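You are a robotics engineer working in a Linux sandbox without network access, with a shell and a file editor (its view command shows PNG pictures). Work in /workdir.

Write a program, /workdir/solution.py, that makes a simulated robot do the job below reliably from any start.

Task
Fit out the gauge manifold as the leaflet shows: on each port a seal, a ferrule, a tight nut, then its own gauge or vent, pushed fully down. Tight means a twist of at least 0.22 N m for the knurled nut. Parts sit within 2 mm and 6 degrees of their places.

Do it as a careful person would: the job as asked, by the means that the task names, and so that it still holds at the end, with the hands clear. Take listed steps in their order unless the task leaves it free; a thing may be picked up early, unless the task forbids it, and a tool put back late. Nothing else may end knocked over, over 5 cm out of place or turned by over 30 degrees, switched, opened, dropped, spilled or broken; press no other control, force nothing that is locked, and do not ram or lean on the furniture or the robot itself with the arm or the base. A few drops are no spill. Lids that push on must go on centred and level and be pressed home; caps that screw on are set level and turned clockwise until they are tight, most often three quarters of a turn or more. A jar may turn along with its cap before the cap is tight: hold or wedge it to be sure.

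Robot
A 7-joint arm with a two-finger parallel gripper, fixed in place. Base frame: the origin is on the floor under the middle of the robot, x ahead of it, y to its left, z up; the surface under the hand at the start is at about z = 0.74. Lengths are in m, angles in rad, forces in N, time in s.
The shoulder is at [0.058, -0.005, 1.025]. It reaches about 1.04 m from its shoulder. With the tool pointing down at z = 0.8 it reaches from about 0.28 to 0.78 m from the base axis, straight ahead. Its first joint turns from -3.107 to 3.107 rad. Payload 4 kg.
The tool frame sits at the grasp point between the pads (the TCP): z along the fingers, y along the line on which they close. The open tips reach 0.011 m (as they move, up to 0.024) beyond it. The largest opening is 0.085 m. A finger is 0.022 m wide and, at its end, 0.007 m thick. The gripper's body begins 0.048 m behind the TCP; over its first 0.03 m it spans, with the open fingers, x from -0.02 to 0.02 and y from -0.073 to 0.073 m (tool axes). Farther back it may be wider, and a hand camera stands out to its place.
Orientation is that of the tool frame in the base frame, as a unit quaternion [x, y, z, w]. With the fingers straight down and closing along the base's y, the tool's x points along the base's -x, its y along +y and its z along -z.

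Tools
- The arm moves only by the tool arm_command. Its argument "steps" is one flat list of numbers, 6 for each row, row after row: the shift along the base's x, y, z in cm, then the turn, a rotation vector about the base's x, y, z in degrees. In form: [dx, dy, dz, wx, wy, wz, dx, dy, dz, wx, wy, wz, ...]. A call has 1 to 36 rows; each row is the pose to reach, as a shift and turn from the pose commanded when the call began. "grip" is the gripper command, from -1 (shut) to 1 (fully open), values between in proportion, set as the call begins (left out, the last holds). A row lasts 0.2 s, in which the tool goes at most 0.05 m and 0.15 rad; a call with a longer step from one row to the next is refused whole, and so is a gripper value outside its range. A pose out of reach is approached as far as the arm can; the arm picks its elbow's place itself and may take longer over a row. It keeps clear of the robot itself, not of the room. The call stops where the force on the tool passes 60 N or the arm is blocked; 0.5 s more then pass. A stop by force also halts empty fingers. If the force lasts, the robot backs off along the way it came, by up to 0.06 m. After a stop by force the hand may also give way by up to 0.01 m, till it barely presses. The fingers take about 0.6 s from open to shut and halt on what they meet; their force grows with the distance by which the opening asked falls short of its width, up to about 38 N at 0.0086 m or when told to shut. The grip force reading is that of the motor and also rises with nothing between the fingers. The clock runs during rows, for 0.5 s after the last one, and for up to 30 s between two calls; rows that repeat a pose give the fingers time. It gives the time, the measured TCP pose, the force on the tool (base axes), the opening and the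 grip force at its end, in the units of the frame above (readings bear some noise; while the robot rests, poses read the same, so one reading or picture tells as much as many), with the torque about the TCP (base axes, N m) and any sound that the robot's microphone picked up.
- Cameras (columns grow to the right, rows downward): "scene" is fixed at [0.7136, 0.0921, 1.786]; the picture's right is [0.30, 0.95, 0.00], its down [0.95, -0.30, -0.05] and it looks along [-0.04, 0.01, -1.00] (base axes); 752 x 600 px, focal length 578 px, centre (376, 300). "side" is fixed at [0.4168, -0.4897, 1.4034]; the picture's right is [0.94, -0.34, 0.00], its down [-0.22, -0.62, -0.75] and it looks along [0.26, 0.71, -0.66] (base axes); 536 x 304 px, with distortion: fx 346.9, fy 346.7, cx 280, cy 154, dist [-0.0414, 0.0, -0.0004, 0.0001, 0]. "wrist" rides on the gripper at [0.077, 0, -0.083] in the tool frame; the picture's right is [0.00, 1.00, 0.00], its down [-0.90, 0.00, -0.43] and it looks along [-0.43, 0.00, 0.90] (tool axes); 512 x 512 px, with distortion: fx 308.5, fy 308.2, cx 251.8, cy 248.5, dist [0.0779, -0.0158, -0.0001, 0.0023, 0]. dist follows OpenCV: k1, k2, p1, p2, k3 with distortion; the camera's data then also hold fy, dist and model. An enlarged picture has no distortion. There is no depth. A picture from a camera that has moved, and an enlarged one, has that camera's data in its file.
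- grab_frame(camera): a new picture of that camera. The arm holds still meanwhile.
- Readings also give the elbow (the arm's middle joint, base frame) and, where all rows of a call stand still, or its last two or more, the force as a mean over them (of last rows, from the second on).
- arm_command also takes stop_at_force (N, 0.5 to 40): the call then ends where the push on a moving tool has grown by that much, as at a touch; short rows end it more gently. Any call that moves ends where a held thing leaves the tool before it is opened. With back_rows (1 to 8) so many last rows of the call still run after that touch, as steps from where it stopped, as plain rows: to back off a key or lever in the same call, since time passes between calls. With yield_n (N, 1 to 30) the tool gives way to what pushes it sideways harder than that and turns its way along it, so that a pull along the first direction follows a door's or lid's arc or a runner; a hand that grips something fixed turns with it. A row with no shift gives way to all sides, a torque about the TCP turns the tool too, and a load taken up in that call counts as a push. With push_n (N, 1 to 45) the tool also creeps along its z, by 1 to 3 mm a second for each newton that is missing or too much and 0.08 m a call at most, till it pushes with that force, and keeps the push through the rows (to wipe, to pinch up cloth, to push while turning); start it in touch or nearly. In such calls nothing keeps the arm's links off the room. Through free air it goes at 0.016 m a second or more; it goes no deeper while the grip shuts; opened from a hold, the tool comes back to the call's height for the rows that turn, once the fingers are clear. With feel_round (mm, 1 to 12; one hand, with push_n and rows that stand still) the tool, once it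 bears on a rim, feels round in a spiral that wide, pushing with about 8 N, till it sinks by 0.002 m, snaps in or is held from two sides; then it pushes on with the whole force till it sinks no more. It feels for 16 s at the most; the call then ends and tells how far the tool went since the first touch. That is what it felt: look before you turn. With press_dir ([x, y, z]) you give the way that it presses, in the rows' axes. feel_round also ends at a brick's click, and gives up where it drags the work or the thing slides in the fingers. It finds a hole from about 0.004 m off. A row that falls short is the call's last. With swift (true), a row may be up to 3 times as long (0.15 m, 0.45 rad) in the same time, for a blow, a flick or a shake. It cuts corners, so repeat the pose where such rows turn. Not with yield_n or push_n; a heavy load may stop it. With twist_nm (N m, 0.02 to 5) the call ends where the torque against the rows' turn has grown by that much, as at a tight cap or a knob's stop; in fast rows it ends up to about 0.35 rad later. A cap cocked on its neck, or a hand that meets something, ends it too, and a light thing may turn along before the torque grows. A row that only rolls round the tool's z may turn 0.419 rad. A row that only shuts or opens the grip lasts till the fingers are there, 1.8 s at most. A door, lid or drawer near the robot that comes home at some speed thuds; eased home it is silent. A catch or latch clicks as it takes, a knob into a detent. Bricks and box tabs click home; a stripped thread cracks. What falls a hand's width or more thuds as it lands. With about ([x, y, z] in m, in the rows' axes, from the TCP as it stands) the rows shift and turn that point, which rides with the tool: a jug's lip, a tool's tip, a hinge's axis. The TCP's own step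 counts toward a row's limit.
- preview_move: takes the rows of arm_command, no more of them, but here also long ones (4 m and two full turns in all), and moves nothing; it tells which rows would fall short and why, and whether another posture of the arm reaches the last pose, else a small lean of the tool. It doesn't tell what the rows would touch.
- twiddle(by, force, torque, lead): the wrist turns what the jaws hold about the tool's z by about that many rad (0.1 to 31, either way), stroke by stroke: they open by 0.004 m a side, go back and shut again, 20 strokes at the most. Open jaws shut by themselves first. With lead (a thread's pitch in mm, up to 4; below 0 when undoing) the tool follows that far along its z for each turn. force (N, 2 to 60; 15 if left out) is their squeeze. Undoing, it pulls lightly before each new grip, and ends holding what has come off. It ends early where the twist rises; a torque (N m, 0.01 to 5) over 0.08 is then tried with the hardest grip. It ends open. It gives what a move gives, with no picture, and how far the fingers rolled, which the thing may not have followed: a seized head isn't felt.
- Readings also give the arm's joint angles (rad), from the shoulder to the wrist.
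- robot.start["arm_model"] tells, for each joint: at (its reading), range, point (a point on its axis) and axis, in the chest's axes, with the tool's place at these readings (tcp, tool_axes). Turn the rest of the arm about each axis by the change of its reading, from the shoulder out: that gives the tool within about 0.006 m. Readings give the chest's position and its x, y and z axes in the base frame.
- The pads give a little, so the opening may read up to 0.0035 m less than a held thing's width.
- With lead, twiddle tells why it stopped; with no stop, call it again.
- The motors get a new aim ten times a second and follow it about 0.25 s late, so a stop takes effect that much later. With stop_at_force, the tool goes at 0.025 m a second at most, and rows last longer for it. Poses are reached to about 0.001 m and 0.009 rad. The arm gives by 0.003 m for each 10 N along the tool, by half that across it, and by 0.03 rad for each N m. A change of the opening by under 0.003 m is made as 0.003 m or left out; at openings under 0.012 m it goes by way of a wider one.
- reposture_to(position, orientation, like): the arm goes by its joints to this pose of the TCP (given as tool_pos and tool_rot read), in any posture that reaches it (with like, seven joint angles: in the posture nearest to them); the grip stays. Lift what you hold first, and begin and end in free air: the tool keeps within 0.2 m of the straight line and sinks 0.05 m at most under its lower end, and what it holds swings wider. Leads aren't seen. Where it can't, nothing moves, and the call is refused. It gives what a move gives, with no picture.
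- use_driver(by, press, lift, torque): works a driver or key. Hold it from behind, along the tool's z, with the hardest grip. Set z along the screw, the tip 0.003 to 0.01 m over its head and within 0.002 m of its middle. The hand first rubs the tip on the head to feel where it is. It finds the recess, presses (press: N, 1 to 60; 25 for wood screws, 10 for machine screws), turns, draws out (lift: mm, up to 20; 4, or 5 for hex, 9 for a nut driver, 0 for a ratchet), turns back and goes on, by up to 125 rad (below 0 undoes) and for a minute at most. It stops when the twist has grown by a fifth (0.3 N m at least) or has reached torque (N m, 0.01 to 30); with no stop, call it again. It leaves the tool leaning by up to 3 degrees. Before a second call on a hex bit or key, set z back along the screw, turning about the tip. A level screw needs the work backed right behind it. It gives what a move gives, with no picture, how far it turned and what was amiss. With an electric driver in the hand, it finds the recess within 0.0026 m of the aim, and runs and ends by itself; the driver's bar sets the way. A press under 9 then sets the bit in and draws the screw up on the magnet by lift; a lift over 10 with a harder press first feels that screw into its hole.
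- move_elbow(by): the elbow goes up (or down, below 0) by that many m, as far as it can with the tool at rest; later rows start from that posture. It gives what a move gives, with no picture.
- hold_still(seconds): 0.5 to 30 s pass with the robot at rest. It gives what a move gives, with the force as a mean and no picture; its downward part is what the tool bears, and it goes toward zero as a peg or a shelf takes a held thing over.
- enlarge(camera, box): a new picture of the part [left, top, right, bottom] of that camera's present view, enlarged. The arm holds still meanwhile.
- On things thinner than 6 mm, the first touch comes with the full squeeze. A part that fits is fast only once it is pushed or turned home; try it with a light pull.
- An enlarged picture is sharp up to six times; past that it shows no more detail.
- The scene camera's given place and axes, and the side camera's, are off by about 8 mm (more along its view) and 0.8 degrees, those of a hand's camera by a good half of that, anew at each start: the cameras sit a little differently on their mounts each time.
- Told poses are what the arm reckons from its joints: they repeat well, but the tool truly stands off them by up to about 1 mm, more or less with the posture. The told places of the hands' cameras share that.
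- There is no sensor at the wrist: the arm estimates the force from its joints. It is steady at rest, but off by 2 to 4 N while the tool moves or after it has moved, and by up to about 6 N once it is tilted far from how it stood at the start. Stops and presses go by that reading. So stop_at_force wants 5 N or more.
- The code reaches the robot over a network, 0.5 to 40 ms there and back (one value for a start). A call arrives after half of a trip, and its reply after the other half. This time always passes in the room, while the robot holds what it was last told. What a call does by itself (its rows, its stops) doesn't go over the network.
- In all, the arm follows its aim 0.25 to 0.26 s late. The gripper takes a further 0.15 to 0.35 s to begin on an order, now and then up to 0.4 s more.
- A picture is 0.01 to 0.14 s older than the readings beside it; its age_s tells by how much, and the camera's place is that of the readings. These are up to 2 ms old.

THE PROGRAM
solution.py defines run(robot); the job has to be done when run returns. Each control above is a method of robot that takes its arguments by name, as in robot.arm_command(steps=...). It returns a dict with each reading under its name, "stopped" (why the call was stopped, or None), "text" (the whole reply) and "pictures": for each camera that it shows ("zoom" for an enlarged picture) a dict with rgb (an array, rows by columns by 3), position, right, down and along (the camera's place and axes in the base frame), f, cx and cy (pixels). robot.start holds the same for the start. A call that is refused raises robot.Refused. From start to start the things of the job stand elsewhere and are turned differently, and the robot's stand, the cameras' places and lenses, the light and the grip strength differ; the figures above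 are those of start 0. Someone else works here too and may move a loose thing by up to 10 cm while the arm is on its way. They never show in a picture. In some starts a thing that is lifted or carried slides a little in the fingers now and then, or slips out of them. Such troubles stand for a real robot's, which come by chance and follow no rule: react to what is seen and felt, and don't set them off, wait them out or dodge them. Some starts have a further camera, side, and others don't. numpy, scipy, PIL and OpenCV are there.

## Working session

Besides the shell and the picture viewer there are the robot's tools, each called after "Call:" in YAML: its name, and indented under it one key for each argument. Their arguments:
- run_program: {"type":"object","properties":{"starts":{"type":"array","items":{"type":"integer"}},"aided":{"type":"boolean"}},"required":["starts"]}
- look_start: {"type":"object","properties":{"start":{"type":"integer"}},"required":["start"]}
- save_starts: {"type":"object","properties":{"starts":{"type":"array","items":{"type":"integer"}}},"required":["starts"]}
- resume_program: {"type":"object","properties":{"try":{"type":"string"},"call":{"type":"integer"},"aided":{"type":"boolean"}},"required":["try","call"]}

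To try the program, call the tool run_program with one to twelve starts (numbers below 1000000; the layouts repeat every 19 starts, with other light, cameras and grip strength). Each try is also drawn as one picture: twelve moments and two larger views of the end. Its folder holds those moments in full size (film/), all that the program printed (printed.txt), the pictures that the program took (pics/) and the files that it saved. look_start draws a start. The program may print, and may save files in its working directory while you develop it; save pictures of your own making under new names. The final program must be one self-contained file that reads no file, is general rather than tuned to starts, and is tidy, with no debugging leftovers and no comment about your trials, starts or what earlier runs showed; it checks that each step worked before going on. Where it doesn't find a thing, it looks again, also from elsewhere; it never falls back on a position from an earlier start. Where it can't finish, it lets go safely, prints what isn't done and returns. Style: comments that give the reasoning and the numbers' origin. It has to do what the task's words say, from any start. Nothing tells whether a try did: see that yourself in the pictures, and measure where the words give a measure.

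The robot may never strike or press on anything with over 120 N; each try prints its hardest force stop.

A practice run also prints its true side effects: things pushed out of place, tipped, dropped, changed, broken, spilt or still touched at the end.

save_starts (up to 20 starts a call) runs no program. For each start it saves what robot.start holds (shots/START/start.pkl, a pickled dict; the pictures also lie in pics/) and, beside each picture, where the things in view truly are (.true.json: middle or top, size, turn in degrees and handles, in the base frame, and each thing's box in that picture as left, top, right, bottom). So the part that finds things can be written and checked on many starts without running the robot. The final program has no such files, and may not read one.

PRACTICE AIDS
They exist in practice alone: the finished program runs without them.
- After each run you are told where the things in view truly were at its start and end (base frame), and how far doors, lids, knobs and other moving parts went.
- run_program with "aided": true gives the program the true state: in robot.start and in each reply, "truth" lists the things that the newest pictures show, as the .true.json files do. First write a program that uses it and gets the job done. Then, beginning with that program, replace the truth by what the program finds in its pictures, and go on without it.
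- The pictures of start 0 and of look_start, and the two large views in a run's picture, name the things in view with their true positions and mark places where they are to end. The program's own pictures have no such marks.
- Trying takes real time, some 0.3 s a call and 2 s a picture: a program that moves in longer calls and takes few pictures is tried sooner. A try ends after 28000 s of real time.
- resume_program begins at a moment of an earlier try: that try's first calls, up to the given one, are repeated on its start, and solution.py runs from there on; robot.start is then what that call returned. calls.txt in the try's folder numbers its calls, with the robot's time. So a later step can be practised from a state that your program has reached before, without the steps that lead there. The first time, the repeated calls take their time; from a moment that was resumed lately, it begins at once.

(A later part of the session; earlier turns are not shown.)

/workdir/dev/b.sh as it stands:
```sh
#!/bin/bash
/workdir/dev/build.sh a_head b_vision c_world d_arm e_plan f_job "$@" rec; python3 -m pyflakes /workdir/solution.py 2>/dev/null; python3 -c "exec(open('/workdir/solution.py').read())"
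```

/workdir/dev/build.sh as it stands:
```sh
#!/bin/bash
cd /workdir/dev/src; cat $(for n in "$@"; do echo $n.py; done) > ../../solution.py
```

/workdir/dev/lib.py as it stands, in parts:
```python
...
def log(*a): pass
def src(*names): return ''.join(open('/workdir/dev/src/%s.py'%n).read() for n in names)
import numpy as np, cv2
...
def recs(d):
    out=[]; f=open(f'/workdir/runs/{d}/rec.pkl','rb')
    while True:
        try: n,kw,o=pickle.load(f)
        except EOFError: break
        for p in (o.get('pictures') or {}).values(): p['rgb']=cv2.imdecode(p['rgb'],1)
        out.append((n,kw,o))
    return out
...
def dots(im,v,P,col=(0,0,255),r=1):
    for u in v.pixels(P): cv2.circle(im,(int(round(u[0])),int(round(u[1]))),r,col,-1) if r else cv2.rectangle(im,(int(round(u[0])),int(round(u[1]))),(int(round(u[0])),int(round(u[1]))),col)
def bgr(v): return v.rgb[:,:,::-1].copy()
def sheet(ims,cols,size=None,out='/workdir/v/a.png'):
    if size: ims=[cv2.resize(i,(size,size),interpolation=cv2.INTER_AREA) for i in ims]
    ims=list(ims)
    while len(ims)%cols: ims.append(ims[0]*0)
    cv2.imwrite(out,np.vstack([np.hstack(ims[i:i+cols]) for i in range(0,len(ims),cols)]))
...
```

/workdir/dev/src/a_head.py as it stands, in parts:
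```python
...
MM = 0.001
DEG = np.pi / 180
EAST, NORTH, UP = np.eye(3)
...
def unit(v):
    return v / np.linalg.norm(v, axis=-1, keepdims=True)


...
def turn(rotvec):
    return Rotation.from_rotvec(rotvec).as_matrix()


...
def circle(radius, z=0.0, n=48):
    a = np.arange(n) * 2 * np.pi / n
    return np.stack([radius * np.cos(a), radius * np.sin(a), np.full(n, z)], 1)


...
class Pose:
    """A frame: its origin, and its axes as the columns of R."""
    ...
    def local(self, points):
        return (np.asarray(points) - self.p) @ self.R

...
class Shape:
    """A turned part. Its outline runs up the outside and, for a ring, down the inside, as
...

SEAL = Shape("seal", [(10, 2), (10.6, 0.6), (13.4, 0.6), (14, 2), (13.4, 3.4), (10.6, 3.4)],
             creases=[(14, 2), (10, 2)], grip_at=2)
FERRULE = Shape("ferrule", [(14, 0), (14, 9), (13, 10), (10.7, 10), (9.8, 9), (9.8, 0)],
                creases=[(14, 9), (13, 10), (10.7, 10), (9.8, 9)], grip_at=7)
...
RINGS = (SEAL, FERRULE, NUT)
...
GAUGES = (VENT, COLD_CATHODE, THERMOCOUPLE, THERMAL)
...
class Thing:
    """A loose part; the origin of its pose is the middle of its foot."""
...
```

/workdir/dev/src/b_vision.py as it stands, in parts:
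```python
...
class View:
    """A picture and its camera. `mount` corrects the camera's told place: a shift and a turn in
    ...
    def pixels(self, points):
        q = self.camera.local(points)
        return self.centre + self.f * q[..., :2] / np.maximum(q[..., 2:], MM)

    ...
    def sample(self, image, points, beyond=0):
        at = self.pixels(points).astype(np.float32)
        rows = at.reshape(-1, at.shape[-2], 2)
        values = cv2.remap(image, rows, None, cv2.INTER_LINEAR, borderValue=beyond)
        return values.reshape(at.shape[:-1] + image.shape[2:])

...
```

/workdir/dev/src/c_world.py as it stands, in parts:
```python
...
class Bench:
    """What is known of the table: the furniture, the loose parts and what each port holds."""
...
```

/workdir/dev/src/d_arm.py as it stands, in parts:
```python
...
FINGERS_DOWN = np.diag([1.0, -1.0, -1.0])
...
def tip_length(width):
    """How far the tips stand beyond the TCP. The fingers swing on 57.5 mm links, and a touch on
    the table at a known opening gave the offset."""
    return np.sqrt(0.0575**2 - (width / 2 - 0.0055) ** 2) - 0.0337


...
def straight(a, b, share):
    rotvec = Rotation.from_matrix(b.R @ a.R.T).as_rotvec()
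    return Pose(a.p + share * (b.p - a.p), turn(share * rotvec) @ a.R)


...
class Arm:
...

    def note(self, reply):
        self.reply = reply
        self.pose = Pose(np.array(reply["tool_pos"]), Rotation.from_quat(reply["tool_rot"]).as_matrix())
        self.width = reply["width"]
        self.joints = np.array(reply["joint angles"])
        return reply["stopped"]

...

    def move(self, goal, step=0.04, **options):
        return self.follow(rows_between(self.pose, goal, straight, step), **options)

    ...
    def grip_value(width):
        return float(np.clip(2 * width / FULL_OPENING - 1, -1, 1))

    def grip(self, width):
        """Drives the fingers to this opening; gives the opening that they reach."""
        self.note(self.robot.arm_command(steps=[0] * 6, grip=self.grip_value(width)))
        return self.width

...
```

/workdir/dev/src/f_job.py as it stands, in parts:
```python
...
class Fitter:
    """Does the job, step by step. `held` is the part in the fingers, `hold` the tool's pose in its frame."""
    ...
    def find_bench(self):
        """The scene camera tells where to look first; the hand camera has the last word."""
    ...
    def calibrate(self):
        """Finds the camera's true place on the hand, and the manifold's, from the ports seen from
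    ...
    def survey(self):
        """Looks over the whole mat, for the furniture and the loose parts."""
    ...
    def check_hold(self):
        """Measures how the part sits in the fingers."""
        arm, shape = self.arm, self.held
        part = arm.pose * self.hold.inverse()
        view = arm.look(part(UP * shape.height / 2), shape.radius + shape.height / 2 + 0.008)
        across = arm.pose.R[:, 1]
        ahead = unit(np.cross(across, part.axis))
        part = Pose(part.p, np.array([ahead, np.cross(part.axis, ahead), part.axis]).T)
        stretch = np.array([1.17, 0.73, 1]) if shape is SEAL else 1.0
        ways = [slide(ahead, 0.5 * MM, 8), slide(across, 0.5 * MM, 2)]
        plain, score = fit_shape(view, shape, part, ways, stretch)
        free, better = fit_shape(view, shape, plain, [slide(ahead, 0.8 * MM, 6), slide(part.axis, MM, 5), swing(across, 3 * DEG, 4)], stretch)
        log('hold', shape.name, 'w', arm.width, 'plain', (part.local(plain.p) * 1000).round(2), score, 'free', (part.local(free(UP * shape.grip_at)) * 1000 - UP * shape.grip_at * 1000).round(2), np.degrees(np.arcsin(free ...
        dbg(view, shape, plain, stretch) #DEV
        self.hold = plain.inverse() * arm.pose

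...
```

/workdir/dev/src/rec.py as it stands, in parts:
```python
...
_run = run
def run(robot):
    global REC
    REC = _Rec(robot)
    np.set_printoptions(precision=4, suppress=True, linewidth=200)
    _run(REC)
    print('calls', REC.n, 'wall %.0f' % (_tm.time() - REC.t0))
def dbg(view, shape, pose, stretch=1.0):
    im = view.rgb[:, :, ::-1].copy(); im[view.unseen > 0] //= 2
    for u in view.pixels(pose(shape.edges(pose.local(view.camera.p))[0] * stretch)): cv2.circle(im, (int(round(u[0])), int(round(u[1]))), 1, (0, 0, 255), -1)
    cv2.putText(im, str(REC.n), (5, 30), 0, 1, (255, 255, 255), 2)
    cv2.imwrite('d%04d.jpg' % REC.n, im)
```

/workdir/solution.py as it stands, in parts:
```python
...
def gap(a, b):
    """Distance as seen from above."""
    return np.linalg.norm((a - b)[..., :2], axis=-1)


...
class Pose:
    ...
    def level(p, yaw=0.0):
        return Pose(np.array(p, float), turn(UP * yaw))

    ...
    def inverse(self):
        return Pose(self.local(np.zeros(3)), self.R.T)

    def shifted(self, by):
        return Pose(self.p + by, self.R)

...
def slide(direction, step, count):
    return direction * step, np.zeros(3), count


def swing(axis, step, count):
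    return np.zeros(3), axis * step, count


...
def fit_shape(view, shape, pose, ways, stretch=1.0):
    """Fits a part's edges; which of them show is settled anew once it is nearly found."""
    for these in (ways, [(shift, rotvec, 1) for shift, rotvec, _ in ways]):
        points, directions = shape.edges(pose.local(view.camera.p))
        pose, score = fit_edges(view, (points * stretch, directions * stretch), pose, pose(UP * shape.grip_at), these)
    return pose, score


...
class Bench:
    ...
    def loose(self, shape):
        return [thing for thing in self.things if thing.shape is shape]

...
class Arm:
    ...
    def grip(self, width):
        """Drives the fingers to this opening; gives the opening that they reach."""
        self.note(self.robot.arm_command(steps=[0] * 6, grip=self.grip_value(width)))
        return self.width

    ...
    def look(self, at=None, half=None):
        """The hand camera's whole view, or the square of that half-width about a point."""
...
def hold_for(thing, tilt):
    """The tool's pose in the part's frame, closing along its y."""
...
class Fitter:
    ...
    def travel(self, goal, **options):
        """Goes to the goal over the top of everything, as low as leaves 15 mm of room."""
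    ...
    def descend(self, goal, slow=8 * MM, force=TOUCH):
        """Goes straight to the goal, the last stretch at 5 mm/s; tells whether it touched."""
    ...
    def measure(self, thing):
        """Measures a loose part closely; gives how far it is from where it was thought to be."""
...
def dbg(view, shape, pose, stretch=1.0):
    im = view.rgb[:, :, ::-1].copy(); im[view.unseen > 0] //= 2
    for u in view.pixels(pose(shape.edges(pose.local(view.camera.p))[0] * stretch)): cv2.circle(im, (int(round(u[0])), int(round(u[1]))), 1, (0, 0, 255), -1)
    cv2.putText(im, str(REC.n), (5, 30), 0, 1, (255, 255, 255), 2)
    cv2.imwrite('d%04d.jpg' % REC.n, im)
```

```bash
cd /workdir; grep -v things runs/017_start0/log.txt | cut -c1-190 | head -70; cat > dev/ds.py <<'E'
import sys; sys.path.insert(0,'dev')
from lib import *
d=sys.argv[1]; a,b=int(sys.argv[2]),int(sys.argv[3]); size=int(sys.argv[4]) if len(sys.argv)>4 else 240
fs=[f for f in sorted(glob.glob(f'runs/{d}/d*.jpg')) if a<=int(f[-8:-4])<=b]
sheet([cv2.imread(f) for f in fs],min(len(fs),1200//size),size)
E
python3 dev/ds.py 017_start0 0 90
```

```text
[3] travel 0.125 err [0.0476 0.4469 0.125 ] q [ 0.23  0.49 -0.22  1.34  0.15  0.88 -0.11] [ 0.37  0.48  0.    1.34 -0.    0.88 -0.  ]
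[6] travel 0.125 err [-0.5728 -1.0711  0.1408] q [ 0.26  0.62 -0.17  1.57  0.2   0.52 -0.15] [ 0.37  0.61  0.    1.57 -0.    0.52 -0.  ]
[9] travel 0.125 err [ 0.9424  0.5272 -0.3922] q [-0.01  1.12 -0.76  0.63  0.32  1.52  1.55] [ 0.18  1.04  0.    0.65 -0.34  1.53  1.79]
[12] travel 0.125 err [-0.7251 -0.1141  0.6078] q [ 0.51  0.95  0.16  0.84  0.22  1.42 -1.77] [ 0.46  0.95  0.    0.83  0.34  1.44 -1.83]
[15] travel 0.125 err [-0.024  -0.3589  0.07  ] q [ 0.18  0.94 -0.19  0.78  0.16  1.44 -0.58] [ 0.24  0.93  0.    0.78 -0.    1.43 -0.51]
[18] travel 0.125 err [0.5697 0.4337 0.349 ] q [ 0.26  0.48  0.17  2.09  0.56 -0.15 -0.58] [ 0.13  0.48  0.    2.08  0.   -0.12 -0.  ]
[20] cal [   3.73   -4.85    4.21    5.53    2.61   -1.11  683.75  160.08  739.85 1570.15] miss [ 0.  -0.  -0.   0.   0.   0.1  0.1  0.1  0.  -0.1  0.1 -0.1 -0.1 -0.  -0.1 -0.  -0.  -0.1 -0.
[21] travel 0.125 err [-0.5467 -0.0185 -0.1551] q [-0.62  0.17 -0.55  1.79  0.21  0.59 -0.18] [-0.14  0.14  0.    1.8   0.    0.58 -0.  ]
[23] ridges [(82, -0.06), (172, 2.43)]
[23] board 1.26
[24] travel 0.125 err [ 0.7403  0.3672 -0.0841] q [-0.28  0.3  -0.71  1.48  0.32  0.9  -0.24] [ 0.25  0.22  0.    1.51 -0.    0.86 -0.  ]
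[26] travel 0.125 err [-0.558   0.063  -0.1551] q [ 0.24  0.56 -0.69  1.32  0.57  0.79 -0.39] [ 0.64  0.47  0.    1.33 -0.    0.72 -0.  ]
[27] rack 1.194 [0.6933 0.4586 0.7398]
[27] leaflet 0.8293 [0.8722 0.1004 0.7398] -78.04
[27] ===== seal 0
[27] plan seal [ 0.7484 -0.0692  0.7565] tilt 0 room 10.92 22.92 cost 0.2272
[28] travel 0.125 err [-0.4416 -1.2339 -0.2922] q [-0.2   1.15 -0.46  0.48  0.41  1.55 -0.14] [-0.1   1.12  0.    0.49 -0.    1.53 -0.04]
[29] plan seal [ 0.7497 -0.0679  0.7565] tilt 0 room 10.92 22.92 cost 0.03131
[30] travel 0.125 err [0.3084 0.5161 0.4078] q [-0.19  1.15 -0.45  0.46  0.41  1.56 -0.14] [-0.1   1.12  0.    0.48 -0.    1.54 -0.04]
[31] measure seal [ 0.7479 -0.0683  0.7548] [-1.7438 -0.3375  0.    ] 4.049
[33] measure seal [ 0.7477 -0.068   0.7548] [-0.2813  0.2625  0.    ] 2.522
[34] descend [-0.1666 -0.1089  0.9078] [-0.8  0.2 -3.3] 
[35] grip 0.0195 1.2 [-1.   0.2 -2.2]
[37] hold seal w 0.0195 plain [-2.81  0.31  0.  ] 2.031 free [ 1.76  0.31 -3.  ] 9.844 3.765
[38] travel 0.125 err [-0.2999 -0.3596  0.3729] q [-0.16  0.83 -0.51  1.17  0.39  1.24 -0.5 ] [ 0.08  0.76  0.    1.18  0.    1.2  -0.26]
[39] hold seal w 0.0195 plain [ 0.37 -0.39 -0.  ] 1.598 free [ 5.1  -0.39 -3.19] 9.656 3.998
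[40] port 0 port [0.2125 0.5    0.    ] 4.587
[42] descend [-0.5018  0.3759  0.2998] [ 0.1 -1.1 -0.9] 
[45] travel 0.125 err [-0.5138 -0.1097 -0.1271] q [-0.16  0.82 -0.5   1.17  0.38  1.24 -0.5 ] [ 0.08  0.77  0.    1.18  0.    1.2  -0.26]
[46] verify seal [ 0.8625 -0.225   0.    ] 2.913
[46] ===== seal 1
[46] plan seal [ 0.6822 -0.1192  0.7565] tilt 0 room 10.92 22.92 cost 0.08717
[47] travel 0.125 err [-0.1916 -1.4339  0.4078] q [-0.38  0.96 -0.5   0.92  0.42  1.34 -0.16] [-0.19  0.91  0.    0.94 -0.    1.29  0.05]
[48] plan seal [ 0.6809 -0.1192  0.7565] tilt 0 room 10.92 22.92 cost 0.03442
[49] travel 0.125 err [ 0.4584  1.2661 -0.5922] q [-0.38  0.96 -0.5   0.93  0.41  1.34 -0.16] [-0.19  0.9   0.    0.95 -0.    1.29  0.05]
[50] measure seal [ 0.6804 -0.1199  0.7548] [-0.5437 -0.7687  0.    ] 4.009
[52] measure seal [ 0.6804 -0.1192  0.7548] [-0.0375  0.7125  0.    ] 2.795
[53] descend [ 0.0396  0.2224 -0.1922] [ 1.6 -0.1 -1.2] 
[54] grip 0.0192 1.9 [ 1.4  0.1 -1.4]
[56] hold seal w 0.0192 plain [ 2.22 -0.09  0.  ] 2.449 free [ 2.92 -0.09 -1.91] 2.906 2.583
[57] travel 0.125 err [-0.2096  0.087  -0.2164] q [-0.04  0.87 -0.55  1.1   0.43  1.28 -0.47] [ 0.2   0.8   0.    1.11  0.    1.23 -0.2 ]
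[58] hold seal w 0.0192 plain [ 0.03  0.02 -0.  ] 2.321 free [ 0.53  0.02 -1.47] 2.719 2.424
[59] port 1 port [0.125 0.225 0.   ] 4.331
[61] descend [ 0.0938  0.2436 -0.3   ] [ 0.  -0.1 -0.6] 
[64] travel 0.125 err [-0.1658 -0.3536 -0.0164] q [-0.04  0.87 -0.55  1.1   0.43  1.28 -0.46] [ 0.2   0.8   0.    1.11  0.    1.23 -0.2 ]
[65] verify seal [1.     0.1375 0.    ] 2.743
[65] ===== seal 2
[65] plan seal [ 0.7409 -0.1279  0.7565] tilt 0 room 10.92 22.92 cost 0.1242
[66] travel 0.125 err [-0.1416 -0.0839 -0.4922] q [-0.29  1.16 -0.5   0.47  0.45  1.57 -0.07] [-0.19  1.12  0.    0.48 -0.    1.54  0.05]
[67] plan seal [ 0.7409 -0.1279  0.7565] tilt 0 room 10.92 22.92 cost 0.03806
[68] travel 0.125 err [-0.0416  0.3161  0.4078] q [-0.29  1.16 -0.5   0.47  0.45  1.57 -0.07] [-0.19  1.12  0.    0.48 -0.    1.54  0.05]
[69] measure seal [ 0.7401 -0.1274  0.7548] [-0.8812  0.4687  0.    ] 3.791
[71] measure seal [ 0.7399 -0.1273  0.7548] [-0.1313  0.1312  0.    ] 2.598
[72] descend [-0.0291  0.6161  0.7078] [ 0.   0.4 -1. ] 
[73] grip 0.02 1.6 [-0.2  0.5 -0.9]
[75] hold seal w 0.0192 plain [ 2.66  0.53 -0.  ] 0.2891 free [7.66 0.53 0.06] 14.06 0.5478
[76] travel 0.125 err [-0.3399 -0.6165  0.6596] q [ 0.12  0.91 -0.53  1.    0.43  1.32 -0.56] [ 0.33  0.85  0.    1.    0.    1.28 -0.33]
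[77] hold seal w 0.0192 plain [ 2.72 -0.33  0.  ] 1.079 free [ 2.72 -0.33 -0.78] 3.094 1.247
[78] port 2 port [0.1375 0.25   0.    ] 4.581
[80] descend [ 0.1248 -0.5436 -0.2001] [-1.1  0.  -1.7] 
[83] travel 0.125 err [ 0.8039 -0.1383  0.2596] q [ 0.12  0.92 -0.52  0.97  0.42  1.34 -0.56] [ 0.33  0.86  0.    0.99  0.    1.29 -0.33]
[84] verify seal [0.825  0.0625 0.    ] 2.604
[84] ===== seal 3
```

View /workdir/v/a.png

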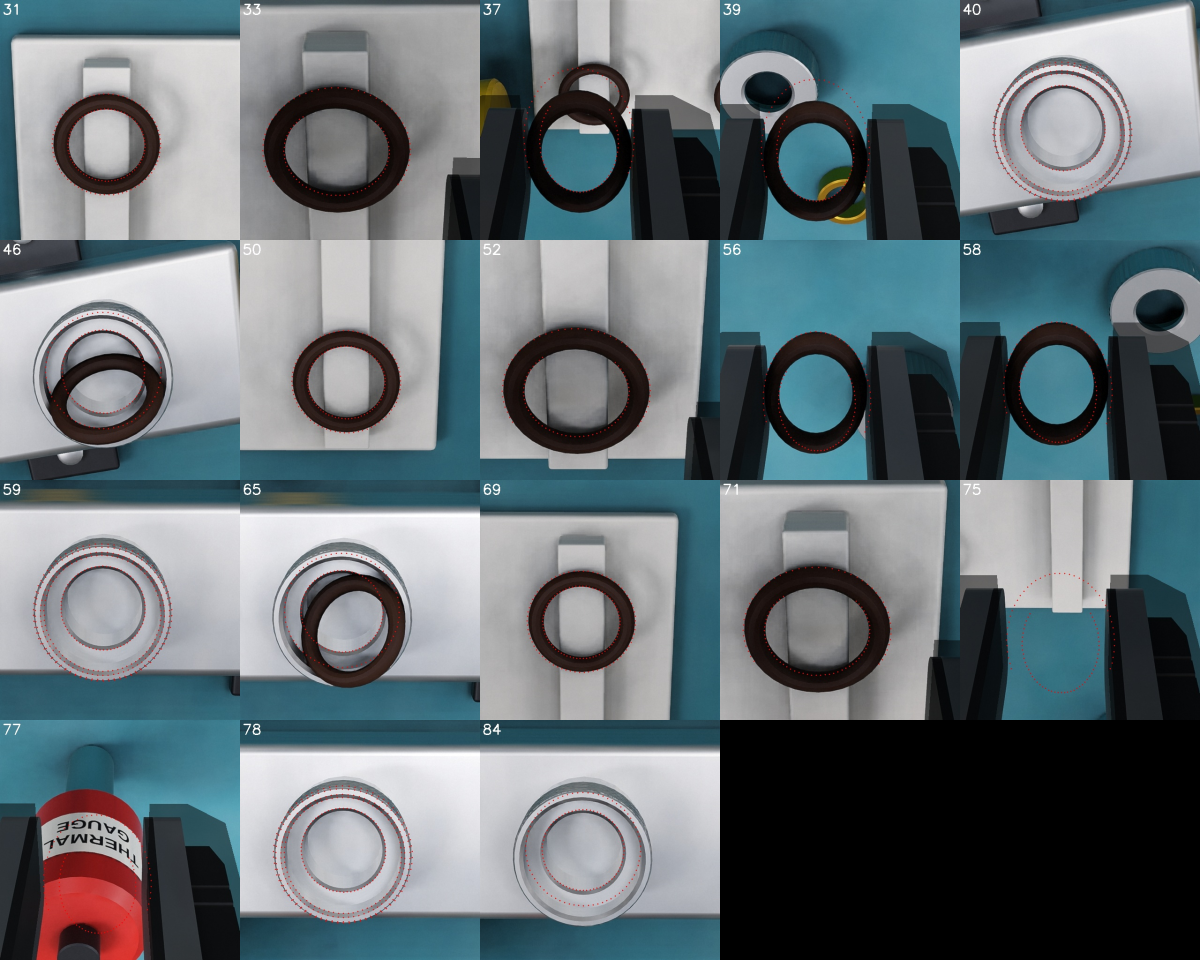

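```bash
cd /workdir; grep -v -e things -e travel runs/017_start7/log.txt | cut -c1-170 | tail -32; python3 dev/ds.py 017_start7 28 160 200
```

```text
[103] plan ferrule [0.5124 0.3761 0.7457] tilt 0 room 28.18 21.74 cost 0.04358
[105] plan ferrule [0.5132 0.375  0.7457] tilt 0 room 28.18 21.74 cost 0.009162
[107] measure ferrule [0.5122 0.3752 0.7407] [-0.9938  0.15    0.    ] 3.769
[109] measure ferrule [0.5125 0.3752 0.7407] [0.2813 0.0562 0.    ] 2.947
[110] descend [ 0.4408 -0.4346  0.374 ] [-0.3  1.8  0.9] 
[111] grip 0.0269 19.9 [-0.4  1.9  1. ]
[113] hold ferrule w 0.0269 plain [-0.02  0.06  0.  ] 3 free [ 0.06  0.06 -0.09] 0.1875 3.007
[115] hold ferrule w 0.0269 plain [-0.12  0.22  0.  ] 2.84 free [-0.22  0.22  0.13] 0.2813 2.853
[116] port 0 port [0.125 0.1   0.   ] 3.566
[118] descend [ 0.6158 -0.1764  2.9   ] [-4.3  0.6  5.2] 
[118] foot over seat [ 0.7241 -0.1579 -1.1009]
[122] verify ferrule [ 0.6  -0.15  0.  ] 3.865
[122] ===== ferrule 1
[122] plan ferrule [0.5194 0.1813 0.7457] tilt 0 room 26.04 21.74 cost 0.02901
[124] plan ferrule [0.5193 0.181  0.7457] tilt 0 room 26.14 21.74 cost 0.0003717
[126] measure ferrule [0.5185 0.1806 0.7407] [-0.825  -0.3563  0.    ] 3.451
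[128] measure ferrule [0.5188 0.1807 0.7407] [0.3375 0.0188 0.    ] 3.168
[129] descend [0.1925 0.8423 0.374 ] [-0.4  0.9 -1.3] 
[130] grip 0.0271 19.8 [-0.4  0.8 -1.3]
[132] hold ferrule w 0.0269 plain [-0.02 -1.2   0.  ] 3.125 free [ 0.01 -1.2  -0.03] 0.1875 3.134
[134] hold ferrule w 0.0269 plain [-0.16  0.08 -0.  ] 2.951 free [-0.08  0.08 -0.13] 0.375 2.954
[135] port 1 port [-0.0625  0.1375  0.    ] 4.151
[137] descend [-0.1094 -0.0578  3.404 ] [-1.9  0.5  3.8] 
[137] foot over seat [-0.0455 -0.1029 -0.5973]
[141] verify ferrule [-0.475   0.2875  0.    ] 3.652
[141] ===== ferrule 2
[141] plan ferrule [0.4507 0.4075 0.7457] tilt 0 room 47.46 21.74 cost 0.08897
[143] plan ferrule [0.4499 0.4083 0.7457] tilt 0 room 46.87 21.74 cost 0.006066
[145] measure ferrule [0.449  0.4081 0.7407] [-0.9    -0.1687  0.    ] 3.526
[147] measure ferrule [0.4493 0.4083 0.7407] [0.3187 0.15   0.    ] 2.867
[148] descend [ 0.2552  0.5226 -0.226 ] [-1.4  0.5  0.3] 
[149] grip 0.0271 20.3 [-1.3  0.7  0.4]
```

View /workdir/v/a.png

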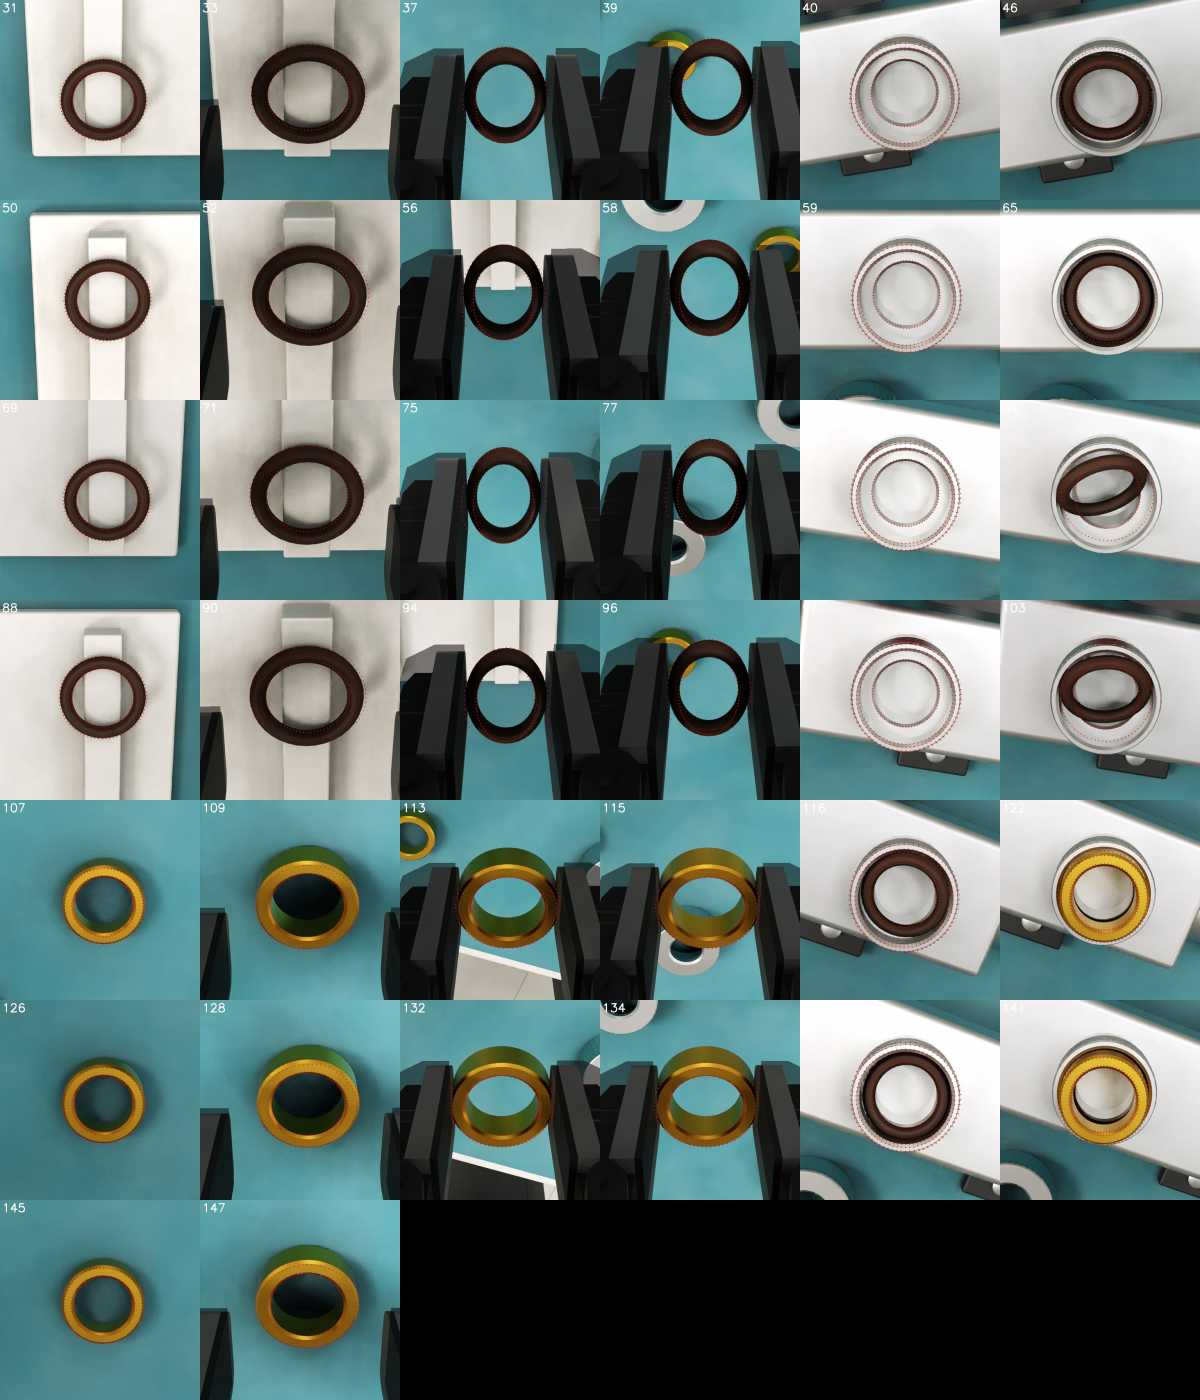

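```bash
cd /workdir; cat > dev/t7.py <<'E'
import sys; sys.path.insert(0,'dev')
from lib import *
from scipy.optimize import minimize
exec(src('a_head','b_vision','c_world','d_arm'))
def torus(eye,S):
    eye=eye-UP*.002; c=circle(.012,0,72); t=unit(np.cross(UP,c)); n=unit(np.cross(t,eye/S-c))
    return np.vstack([c+.002*n,c-.002*n])*S+UP*.002,unit(np.vstack([t,t])*S)
ims=[]
for d,calls in (('017_start0',[37,39,56,58]),('017_start7',[37,39,56,58,75,77,94,96])):
    R=recs(d); cal=[l for l in open(f'runs/{d}/log.txt') if ' cal ' in l][0]; x=np.array(cal.split('[')[2].split(']')[0].split(),float)/1000
    for n in calls:
        o=[r[2] for r in R[:n] if 'tool_pos' in r[2]][-1]; tool=Pose(np.array(o['tool_pos']),Rotation.from_quat(o['tool_rot']).as_matrix())
        v=View(R[n][2]['pictures']['zoom'],x[:6]); w=o['width']
        base=tool*Pose(np.array([0,0,tip_length(w)-.0023]),FINGERS_DOWN)
        def build(p):
            pose=base*Pose(p[:3]*MM,turn(np.array([p[7],p[3],0])*DEG)); S=1+p[4:7]/30
            return pose,torus(pose.local(v.camera.p),S)
        def f(p):
            pose,(P,T)=build(p); tx,ty=unit(v.pixels(pose(P+T*MM))-v.pixels(pose(P))).T
            s=v.sample(v.slopes,pose(P)); a=np.abs(s[:,0]*ty*ty-2*s[:,1]*tx*ty+s[:,2]*tx*tx)
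            return -np.mean(a**.25)+0.0005*(p[3]**2+p[7]**2)
        best=None
        for x0 in (-4,-2,0,2):
            for sx in (3,5):
                p=np.array([x0,0,0,0,sx,-8,0,0.]); r=minimize(f,p,method='Powell',options=dict(xtol=.02,ftol=1e-4,direc=np.eye(8)*.2))
                if best is None or r.fun<best.fun: best=r
        p=best.x; print(d[-1],n,w,o['gripper_force'],p[:4].round(2),p[7].round(1),(1+p[4:7]/30).round(3),round(-best.fun,2))
        pose,(P,T)=build(p); im=bgr(v); dots(im,v,pose(P)); ims.append(im)
sheet(ims,4,300)
E
python3 dev/t7.py
```

```text
0 37 0.0195 1.7 [-0.45 -0.16 -1.59 -7.33] 0.5 [1.12  0.715 0.917] 6.22
0 39 0.0195 1.3 [ 0.92  0.13  0.53 -4.2 ] 0.5 [1.038 0.7   0.931] 6.55
0 56 0.0192 1.6 [-0.2   0.14  0.13 -4.62] 3.0 [1.063 0.693 0.931] 6.95
0 58 0.0192 1.7 [-1.58  0.18 -1.5  -4.71] 3.1 [1.082 0.705 0.947] 6.74
7 37 0.02 0.9 [ 0.11  1.13  0.18 -1.74] -0.2 [0.995 0.704 0.961] 7.39
7 39 0.02 0.9 [ 0.02  0.75 -0.42 -0.66] -0.0 [0.986 0.709 0.979] 7.31
7 56 0.0196 1.1 [ 0.68  0.68 -0.54 -0.91] -0.2 [0.98  0.682 0.956] 7.9
7 58 0.0196 0.8 [ 1.53  0.73  0.32 -5.82] -0.5 [1.047 0.679 0.878] 7.55
7 75 0.0179 1.6 [-1.11  0.18  0.34 11.16] -16.4 [1.04  0.698 0.337] 4.05
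7 77 0.0179 1.9 [-0.94  1.02  0.51  1.18] 3.2 [1.163 0.667 0.149] 4.16
7 94 0.0196 0.9 [-1.56  0.76 -0.15 -6.  ] -0.5 [1.08  0.704 0.869] 7.55
7 96 0.0196 1.9 [-1.02  0.58 -0.04 -5.23] -0.2 [1.063 0.705 0.912] 7.14
```

View /workdir/v/a.png

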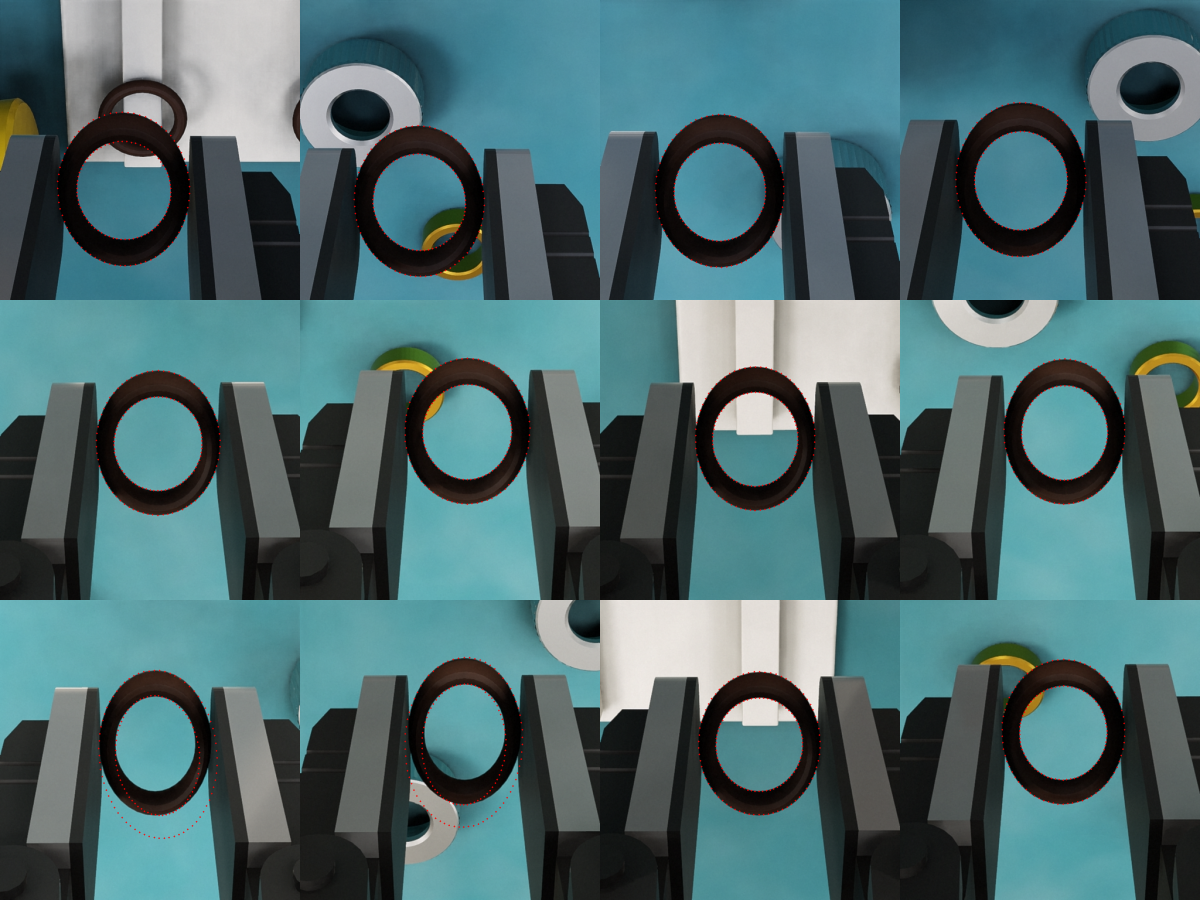

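```bash
cd /workdir; cat > dev/ed.py <<'E'
def sub(p,a,b):
    p='/workdir/dev/src/'+p+'.py'; s=open(p).read(); assert s.count(a)==1,(p,a,s.count(a)); open(p,'w').write(s.replace(a,b))
def span(p,a,z,b):
    p='/workdir/dev/src/'+p+'.py'; s=open(p).read(); assert s.count(a)==1,(p,a,s.count(a)); i=s.index(a); j=s.index(z,i) if z else len(s); open(p,'w').write(s[:i]+b+s[j:])
E
python3 - <<'E'
import sys; sys.path.insert(0,'/workdir/dev')
from ed import *
span('a_head','SEAL = Shape("seal"','FERRULE = Shape','''class Torus(Shape):
    """A ring of round cord: its edges are its outline, which depends on the eye."""

    def edges(self, eye):
        cord = self.height / 2
        core = circle(self.radius - cord, cord, 72)
        ways = unit(np.cross(UP, core))
        out = cord * unit(np.cross(ways, eye - core))
        return np.vstack([core + out, core - out]), np.vstack([ways, ways])


SEAL = Torus("seal", [(10, 2), (10.6, 0), (13.4, 0), (14, 2), (13.4, 4), (10.6, 4)], creases=[], grip_at=2)
''')
sub('b_vision','shape.edges(pose.local(view.camera.p))\n','shape.edges(pose.local(view.camera.p) / stretch)\n')
sub('rec','shape.edges(pose.local(view.camera.p))[0] * stretch','shape.edges(pose.local(view.camera.p) / stretch)[0] * stretch')
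sub('f_job','np.array([1.17, 0.73, 1]) if','np.array([1, arm.width / (2 * SEAL.radius), 1]) if')
span('d_arm','    def note(self, reply):','    def move(self','''    def note(self, reply, aim=None):
        """Rows count from the commanded pose, which the measured one trails by up to 1.5 mm for a
        while. So the aim is kept, and only eased towards the reading, lest an offset persist."""
        self.reply = reply
        self.pose = Pose(np.array(reply["tool_pos"]), Rotation.from_quat(reply["tool_rot"]).as_matrix())
        self.width = reply["width"]
        self.joints = np.array(reply["joint angles"])
        kept = aim and not reply["stopped"] and np.linalg.norm(aim.p - self.pose.p) < 6 * MM
        self.aim = straight(aim, self.pose, 0.2) if kept else self.pose
        return reply["stopped"]

    def steps(self, poses):
        return [float(x) for pose in poses for x in
                (*(pose.p - self.aim.p) * 100,
                 *Rotation.from_matrix(pose.R @ self.aim.R.T).as_rotvec(degrees=True))]

    def follow(self, poses, **options):
        """Runs through the poses and rests at the last; gives the reason if it was stopped."""
        poses = poses + poses[-1:]
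        for first in range(0, len(poses), 36):
            rows = poses[first:first + 36]
            stopped = self.note(self.robot.arm_command(steps=self.steps(rows), **options), rows[-1])
            if stopped:
                return stopped

''')
sub('d_arm','grip=self.grip_value(width)))\n','grip=self.grip_value(width)), self.aim)\n')
sub('rec','''    _run(REC)
''','''    if 'STATE' in globals():
        REC.start = robot.hold_still(seconds=0.5)
    _run(REC)
''')
E
cat >> dev/src/rec.py <<'E'
def _pl(p): return None if p is None else (p.p.tolist(), p.R.tolist())
def checkpoint(f):
    b = f.bench
    open('state_%04d.txt' % REC.n, 'w').write(repr(dict(mount=f.arm.mount.tolist(), gain=f.arm.gain.tolist(), poses=[_pl(p) for p in (b.manifold, b.rack, b.board, b.leaflet)],
        things=[(t.shape.name, _pl(t.pose), float(t.score)) for t in b.things], fitted=[[s.name for s in x] for x in b.fitted])))
def restore(f):
    P = lambda p: p and Pose(np.array(p[0]), np.array(p[1])); N = {s.name: s for s in RINGS + GAUGES}
    f.arm.mount = np.array(STATE['mount']); f.arm.gain = np.array(STATE['gain']); m, *rest = map(P, STATE['poses'])
    b = f.bench = Bench(m); b.rack, b.board, b.leaflet = rest
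    b.things = [Thing(N[n], P(p), s) for n, p, s in STATE['things']]; b.fitted = [[N[n] for n in x] for x in STATE['fitted']]
    return f
E
cat > dev/src/x2.py <<'E'
def run(robot):
    f=Fitter(robot); f.find_bench(); f.calibrate(); f.survey(); checkpoint(f)
E
dev/b.sh x2
```

```text
(no output)
```

Call:
run_program:
  starts: [0,3]

```text
start 0: the program ran to its end; ended at 38 s after 27 calls; force stops 0; side effects: none; picture: runs/018_start0/film.png
truly, at the start (base frame, m): rubber seal middle [0.741, -0.128, 0.757], turned -98.0 degrees; brass ferrule middle [0.728, 0.135, 0.745], turned 113.0 degrees; thermal gauge middle [0.585, 0.206, 0.794], turned 79.0 degrees; rubber seal middle [0.749, -0.069, 0.757], turned -98.0 degrees; brass ferrule middle [0.511, 0.061, 0.745], turned -15.0 degrees; thermocouple gauge middle [0.634, 0.291, 0.793], turned 178.0 degrees; rubber seal middle [0.682, -0.12, 0.757], turned -98.0 degrees; brass ferrule middle [0.571, 0.437, 0.745], turned 134.0 degrees; cold cathode gauge middle [0.795, 0.562, 0.795], turned -150.0 degrees; rubber seal middle [0.69, -0.061, 0.757], turned -98.0 degrees; brass ferrule middle [0.554, 0.274, 0.745], turned 85.0 degrees; vent fitting middle [0.812, 0.394, 0.786], turned 4.0 degrees; knurled nut middle [0.581, 0.083, 0.749], turned 25.0 degrees; knurled nut middle [0.777, 0.028, 0.749], turned -146.0 degrees; knurled nut middle [0.786, 0.149, 0.749], turned -101.0 degrees; knurled nut middle [0.575, -0.137, 0.749], turned -13.0 degrees
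truly, at the end (base frame, m): rubber seal middle [0.741, -0.128, 0.757], turned -98.0 degrees; brass ferrule middle [0.728, 0.135, 0.745], turned 113.0 degrees; thermal gauge middle [0.585, 0.206, 0.794], turned 79.0 degrees; rubber seal middle [0.749, -0.069, 0.757], turned -98.0 degrees; brass ferrule middle [0.511, 0.061, 0.745], turned -15.0 degrees; thermocouple gauge middle [0.634, 0.291, 0.793], turned 178.0 degrees; rubber seal middle [0.682, -0.12, 0.757], turned -98.0 degrees; brass ferrule middle [0.571, 0.437, 0.745], turned 134.0 degrees; cold cathode gauge middle [0.795, 0.562, 0.795], turned -150.0 degrees; rubber seal middle [0.69, -0.061, 0.757], turned -98.0 degrees; brass ferrule middle [0.554, 0.274, 0.745], turned 85.0 degrees; vent fitting middle [0.812, 0.394, 0.786], turned 4.0 degrees; knurled nut middle [0.581, 0.083, 0.749], turned 25.0 degrees; knurled nut middle [0.777, 0.028, 0.749], turned -146.0 degrees; knurled nut middle [0.786, 0.149, 0.749], turned -101.0 degrees; knurled nut middle [0.575, -0.137, 0.749], turned -13.0 degrees
calls 27 wall 40

start 3: the program ran to its end; ended at 35 s after 27 calls; force stops 0; side effects: none; picture: runs/018_start3/film.png
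truly, at the start (base frame, m): rubber seal middle [0.357, -0.568, 0.757], turned -114.0 degrees; brass ferrule middle [0.44, -0.596, 0.745], turned -49.0 degrees; thermal gauge middle [0.844, -0.1, 0.794], turned 40.0 degrees; rubber seal middle [0.381, -0.514, 0.757], turned -114.0 degrees; brass ferrule middle [0.663, -0.26, 0.745], turned -14.0 degrees; thermocouple gauge middle [0.506, -0.257, 0.793], turned -128.0 degrees; rubber seal middle [0.302, -0.544, 0.757], turned -114.0 degrees; brass ferrule middle [0.503, -0.17, 0.745], turned 84.0 degrees; cold cathode gauge middle [0.614, -0.118, 0.795], turned -138.0 degrees; rubber seal middle [0.326, -0.489, 0.757], turned -114.0 degrees; brass ferrule middle [0.677, 0.014, 0.745], turned 135.0 degrees; vent fitting middle [0.6, -0.395, 0.786], turned -26.0 degrees; knurled nut middle [0.475, -0.321, 0.749], turned 120.0 degrees; knurled nut middle [0.403, -0.253, 0.749], turned -31.0 degrees; knurled nut middle [0.344, -0.369, 0.749], turned 110.0 degrees; knurled nut middle [0.256, -0.398, 0.749], turned -4.0 degrees
truly, at the end (base frame, m): rubber seal middle [0.357, -0.568, 0.757], turned -114.0 degrees; brass ferrule middle [0.44, -0.596, 0.745], turned -49.0 degrees; thermal gauge middle [0.844, -0.1, 0.794], turned 40.0 degrees; rubber seal middle [0.381, -0.514, 0.757], turned -114.0 degrees; brass ferrule middle [0.663, -0.26, 0.745], turned -14.0 degrees; thermocouple gauge middle [0.506, -0.257, 0.793], turned -128.0 degrees; rubber seal middle [0.302, -0.544, 0.757], turned -114.0 degrees; brass ferrule middle [0.503, -0.17, 0.745], turned 84.0 degrees; cold cathode gauge middle [0.614, -0.118, 0.795], turned -138.0 degrees; rubber seal middle [0.326, -0.489, 0.757], turned -114.0 degrees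; brass ferrule middle [0.677, 0.014, 0.745], turned 135.0 degrees; vent fitting middle [0.6, -0.395, 0.786], turned -26.0 degrees; knurled nut middle [0.475, -0.321, 0.749], turned 120.0 degrees; knurled nut middle [0.403, -0.253, 0.749], turned -31.0 degrees; knurled nut middle [0.344, -0.369, 0.749], turned 110.0 degrees; knurled nut middle [0.256, -0.398, 0.749], turned -4.0 degrees
calls 27 wall 39
```

```bash
cd /workdir; cat > dev/r.sh <<'E'
#!/bin/bash
# r.sh statefile [extra sources]
st=$1; shift; /workdir/dev/b.sh "$@"; echo "STATE = $(cat $st)" >> /workdir/solution.py
E
chmod +x dev/r.sh; cat > dev/src/x3.py <<'E'
def seal_cycle(f, thing, d, w, spin=0, tilt=0, lift=0.03):
    arm, bench = f.arm, f.bench
    def goal():
        h = hold_for(thing, tilt * DEG); h = h.shifted(UP * (4.3 - d) * MM)
        return Pose.level(thing.pose.p, bench.board.yaw + np.pi + spin * DEG) * h
    arm.move(goal().shifted(UP * 0.03), grip=arm.grip_value(0.036))
    f.measure(thing); g = goal()
    f.descend(g, slow=3 * MM)
    err = arm.pose.p - g.p
    arm.grip(w * MM); hold = thing.pose.inverse() * arm.pose; w1 = arm.width
    arm.move(g.shifted(UP * lift), 0.015)
    part = arm.pose * hold.inverse(); across = arm.pose.R[:, 1]; ahead = unit(np.cross(across, part.axis))
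    part = Pose(part.p, np.array([ahead, np.cross(part.axis, ahead), part.axis]).T)
    view = arm.look(part.p, 0.024); st = np.array([1, min(1, arm.width / 0.028), 1])
    p, s = fit_shape(view, SEAL, part, [slide(ahead, 0.7 * MM, 6), slide(across, 0.5 * MM, 2), swing(across, 4 * DEG, 6)], st)
    dbg(view, SEAL, p, st)
    print('d', d, 'w', w, 'spin', spin, 'tilt', tilt, '| zerr %.1f w %.1f %.1f F %.1f' % (err[2] * 1000, w1 * 1000, arm.width * 1000, arm.reply['gripper_force']), (part.local(p(UP * .002)) * 1000).round(1)[:2], 'pitch %.0f score %.1f' % (np.degrees(np.arcsin(p.axis @ ahead)), s), REC.n)
    arm.move(g.shifted(UP * 0.5 * MM), 0.008); arm.grip(0.036); arm.move(g.shifted(UP * 0.03), 0.015)
def run(robot):
    f = restore(Fitter(robot)); arm, bench = f.arm, f.bench
    S = sorted(bench.loose(SEAL), key=lambda t: gap(t.middle, 0))
    for thing, combos in zip(S, COMBOS):
        f.travel((Pose.level(thing.pose.p, bench.board.yaw + np.pi) * hold_for(thing, 0)).shifted(UP * 0.06)); f.measure(thing)
        for c in combos: seal_cycle(f, thing, *c)
COMBOS = [[(6, 19), (6, 21), (6, 22), (6, 23), (6, 24), (8, 21)], [(4.3, 23), (4.3, 22), (4.3, 21), (4.3, 20), (4.3, 19)], [(3, 24), (3, 23), (3, 22), (3, 21)], [(2, 25), (2, 24), (2, 23), (2, 22), (2, 21)]]
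E
dev/r.sh runs/018_start0/state_0027.txt x3
```

```text
(no output)
```

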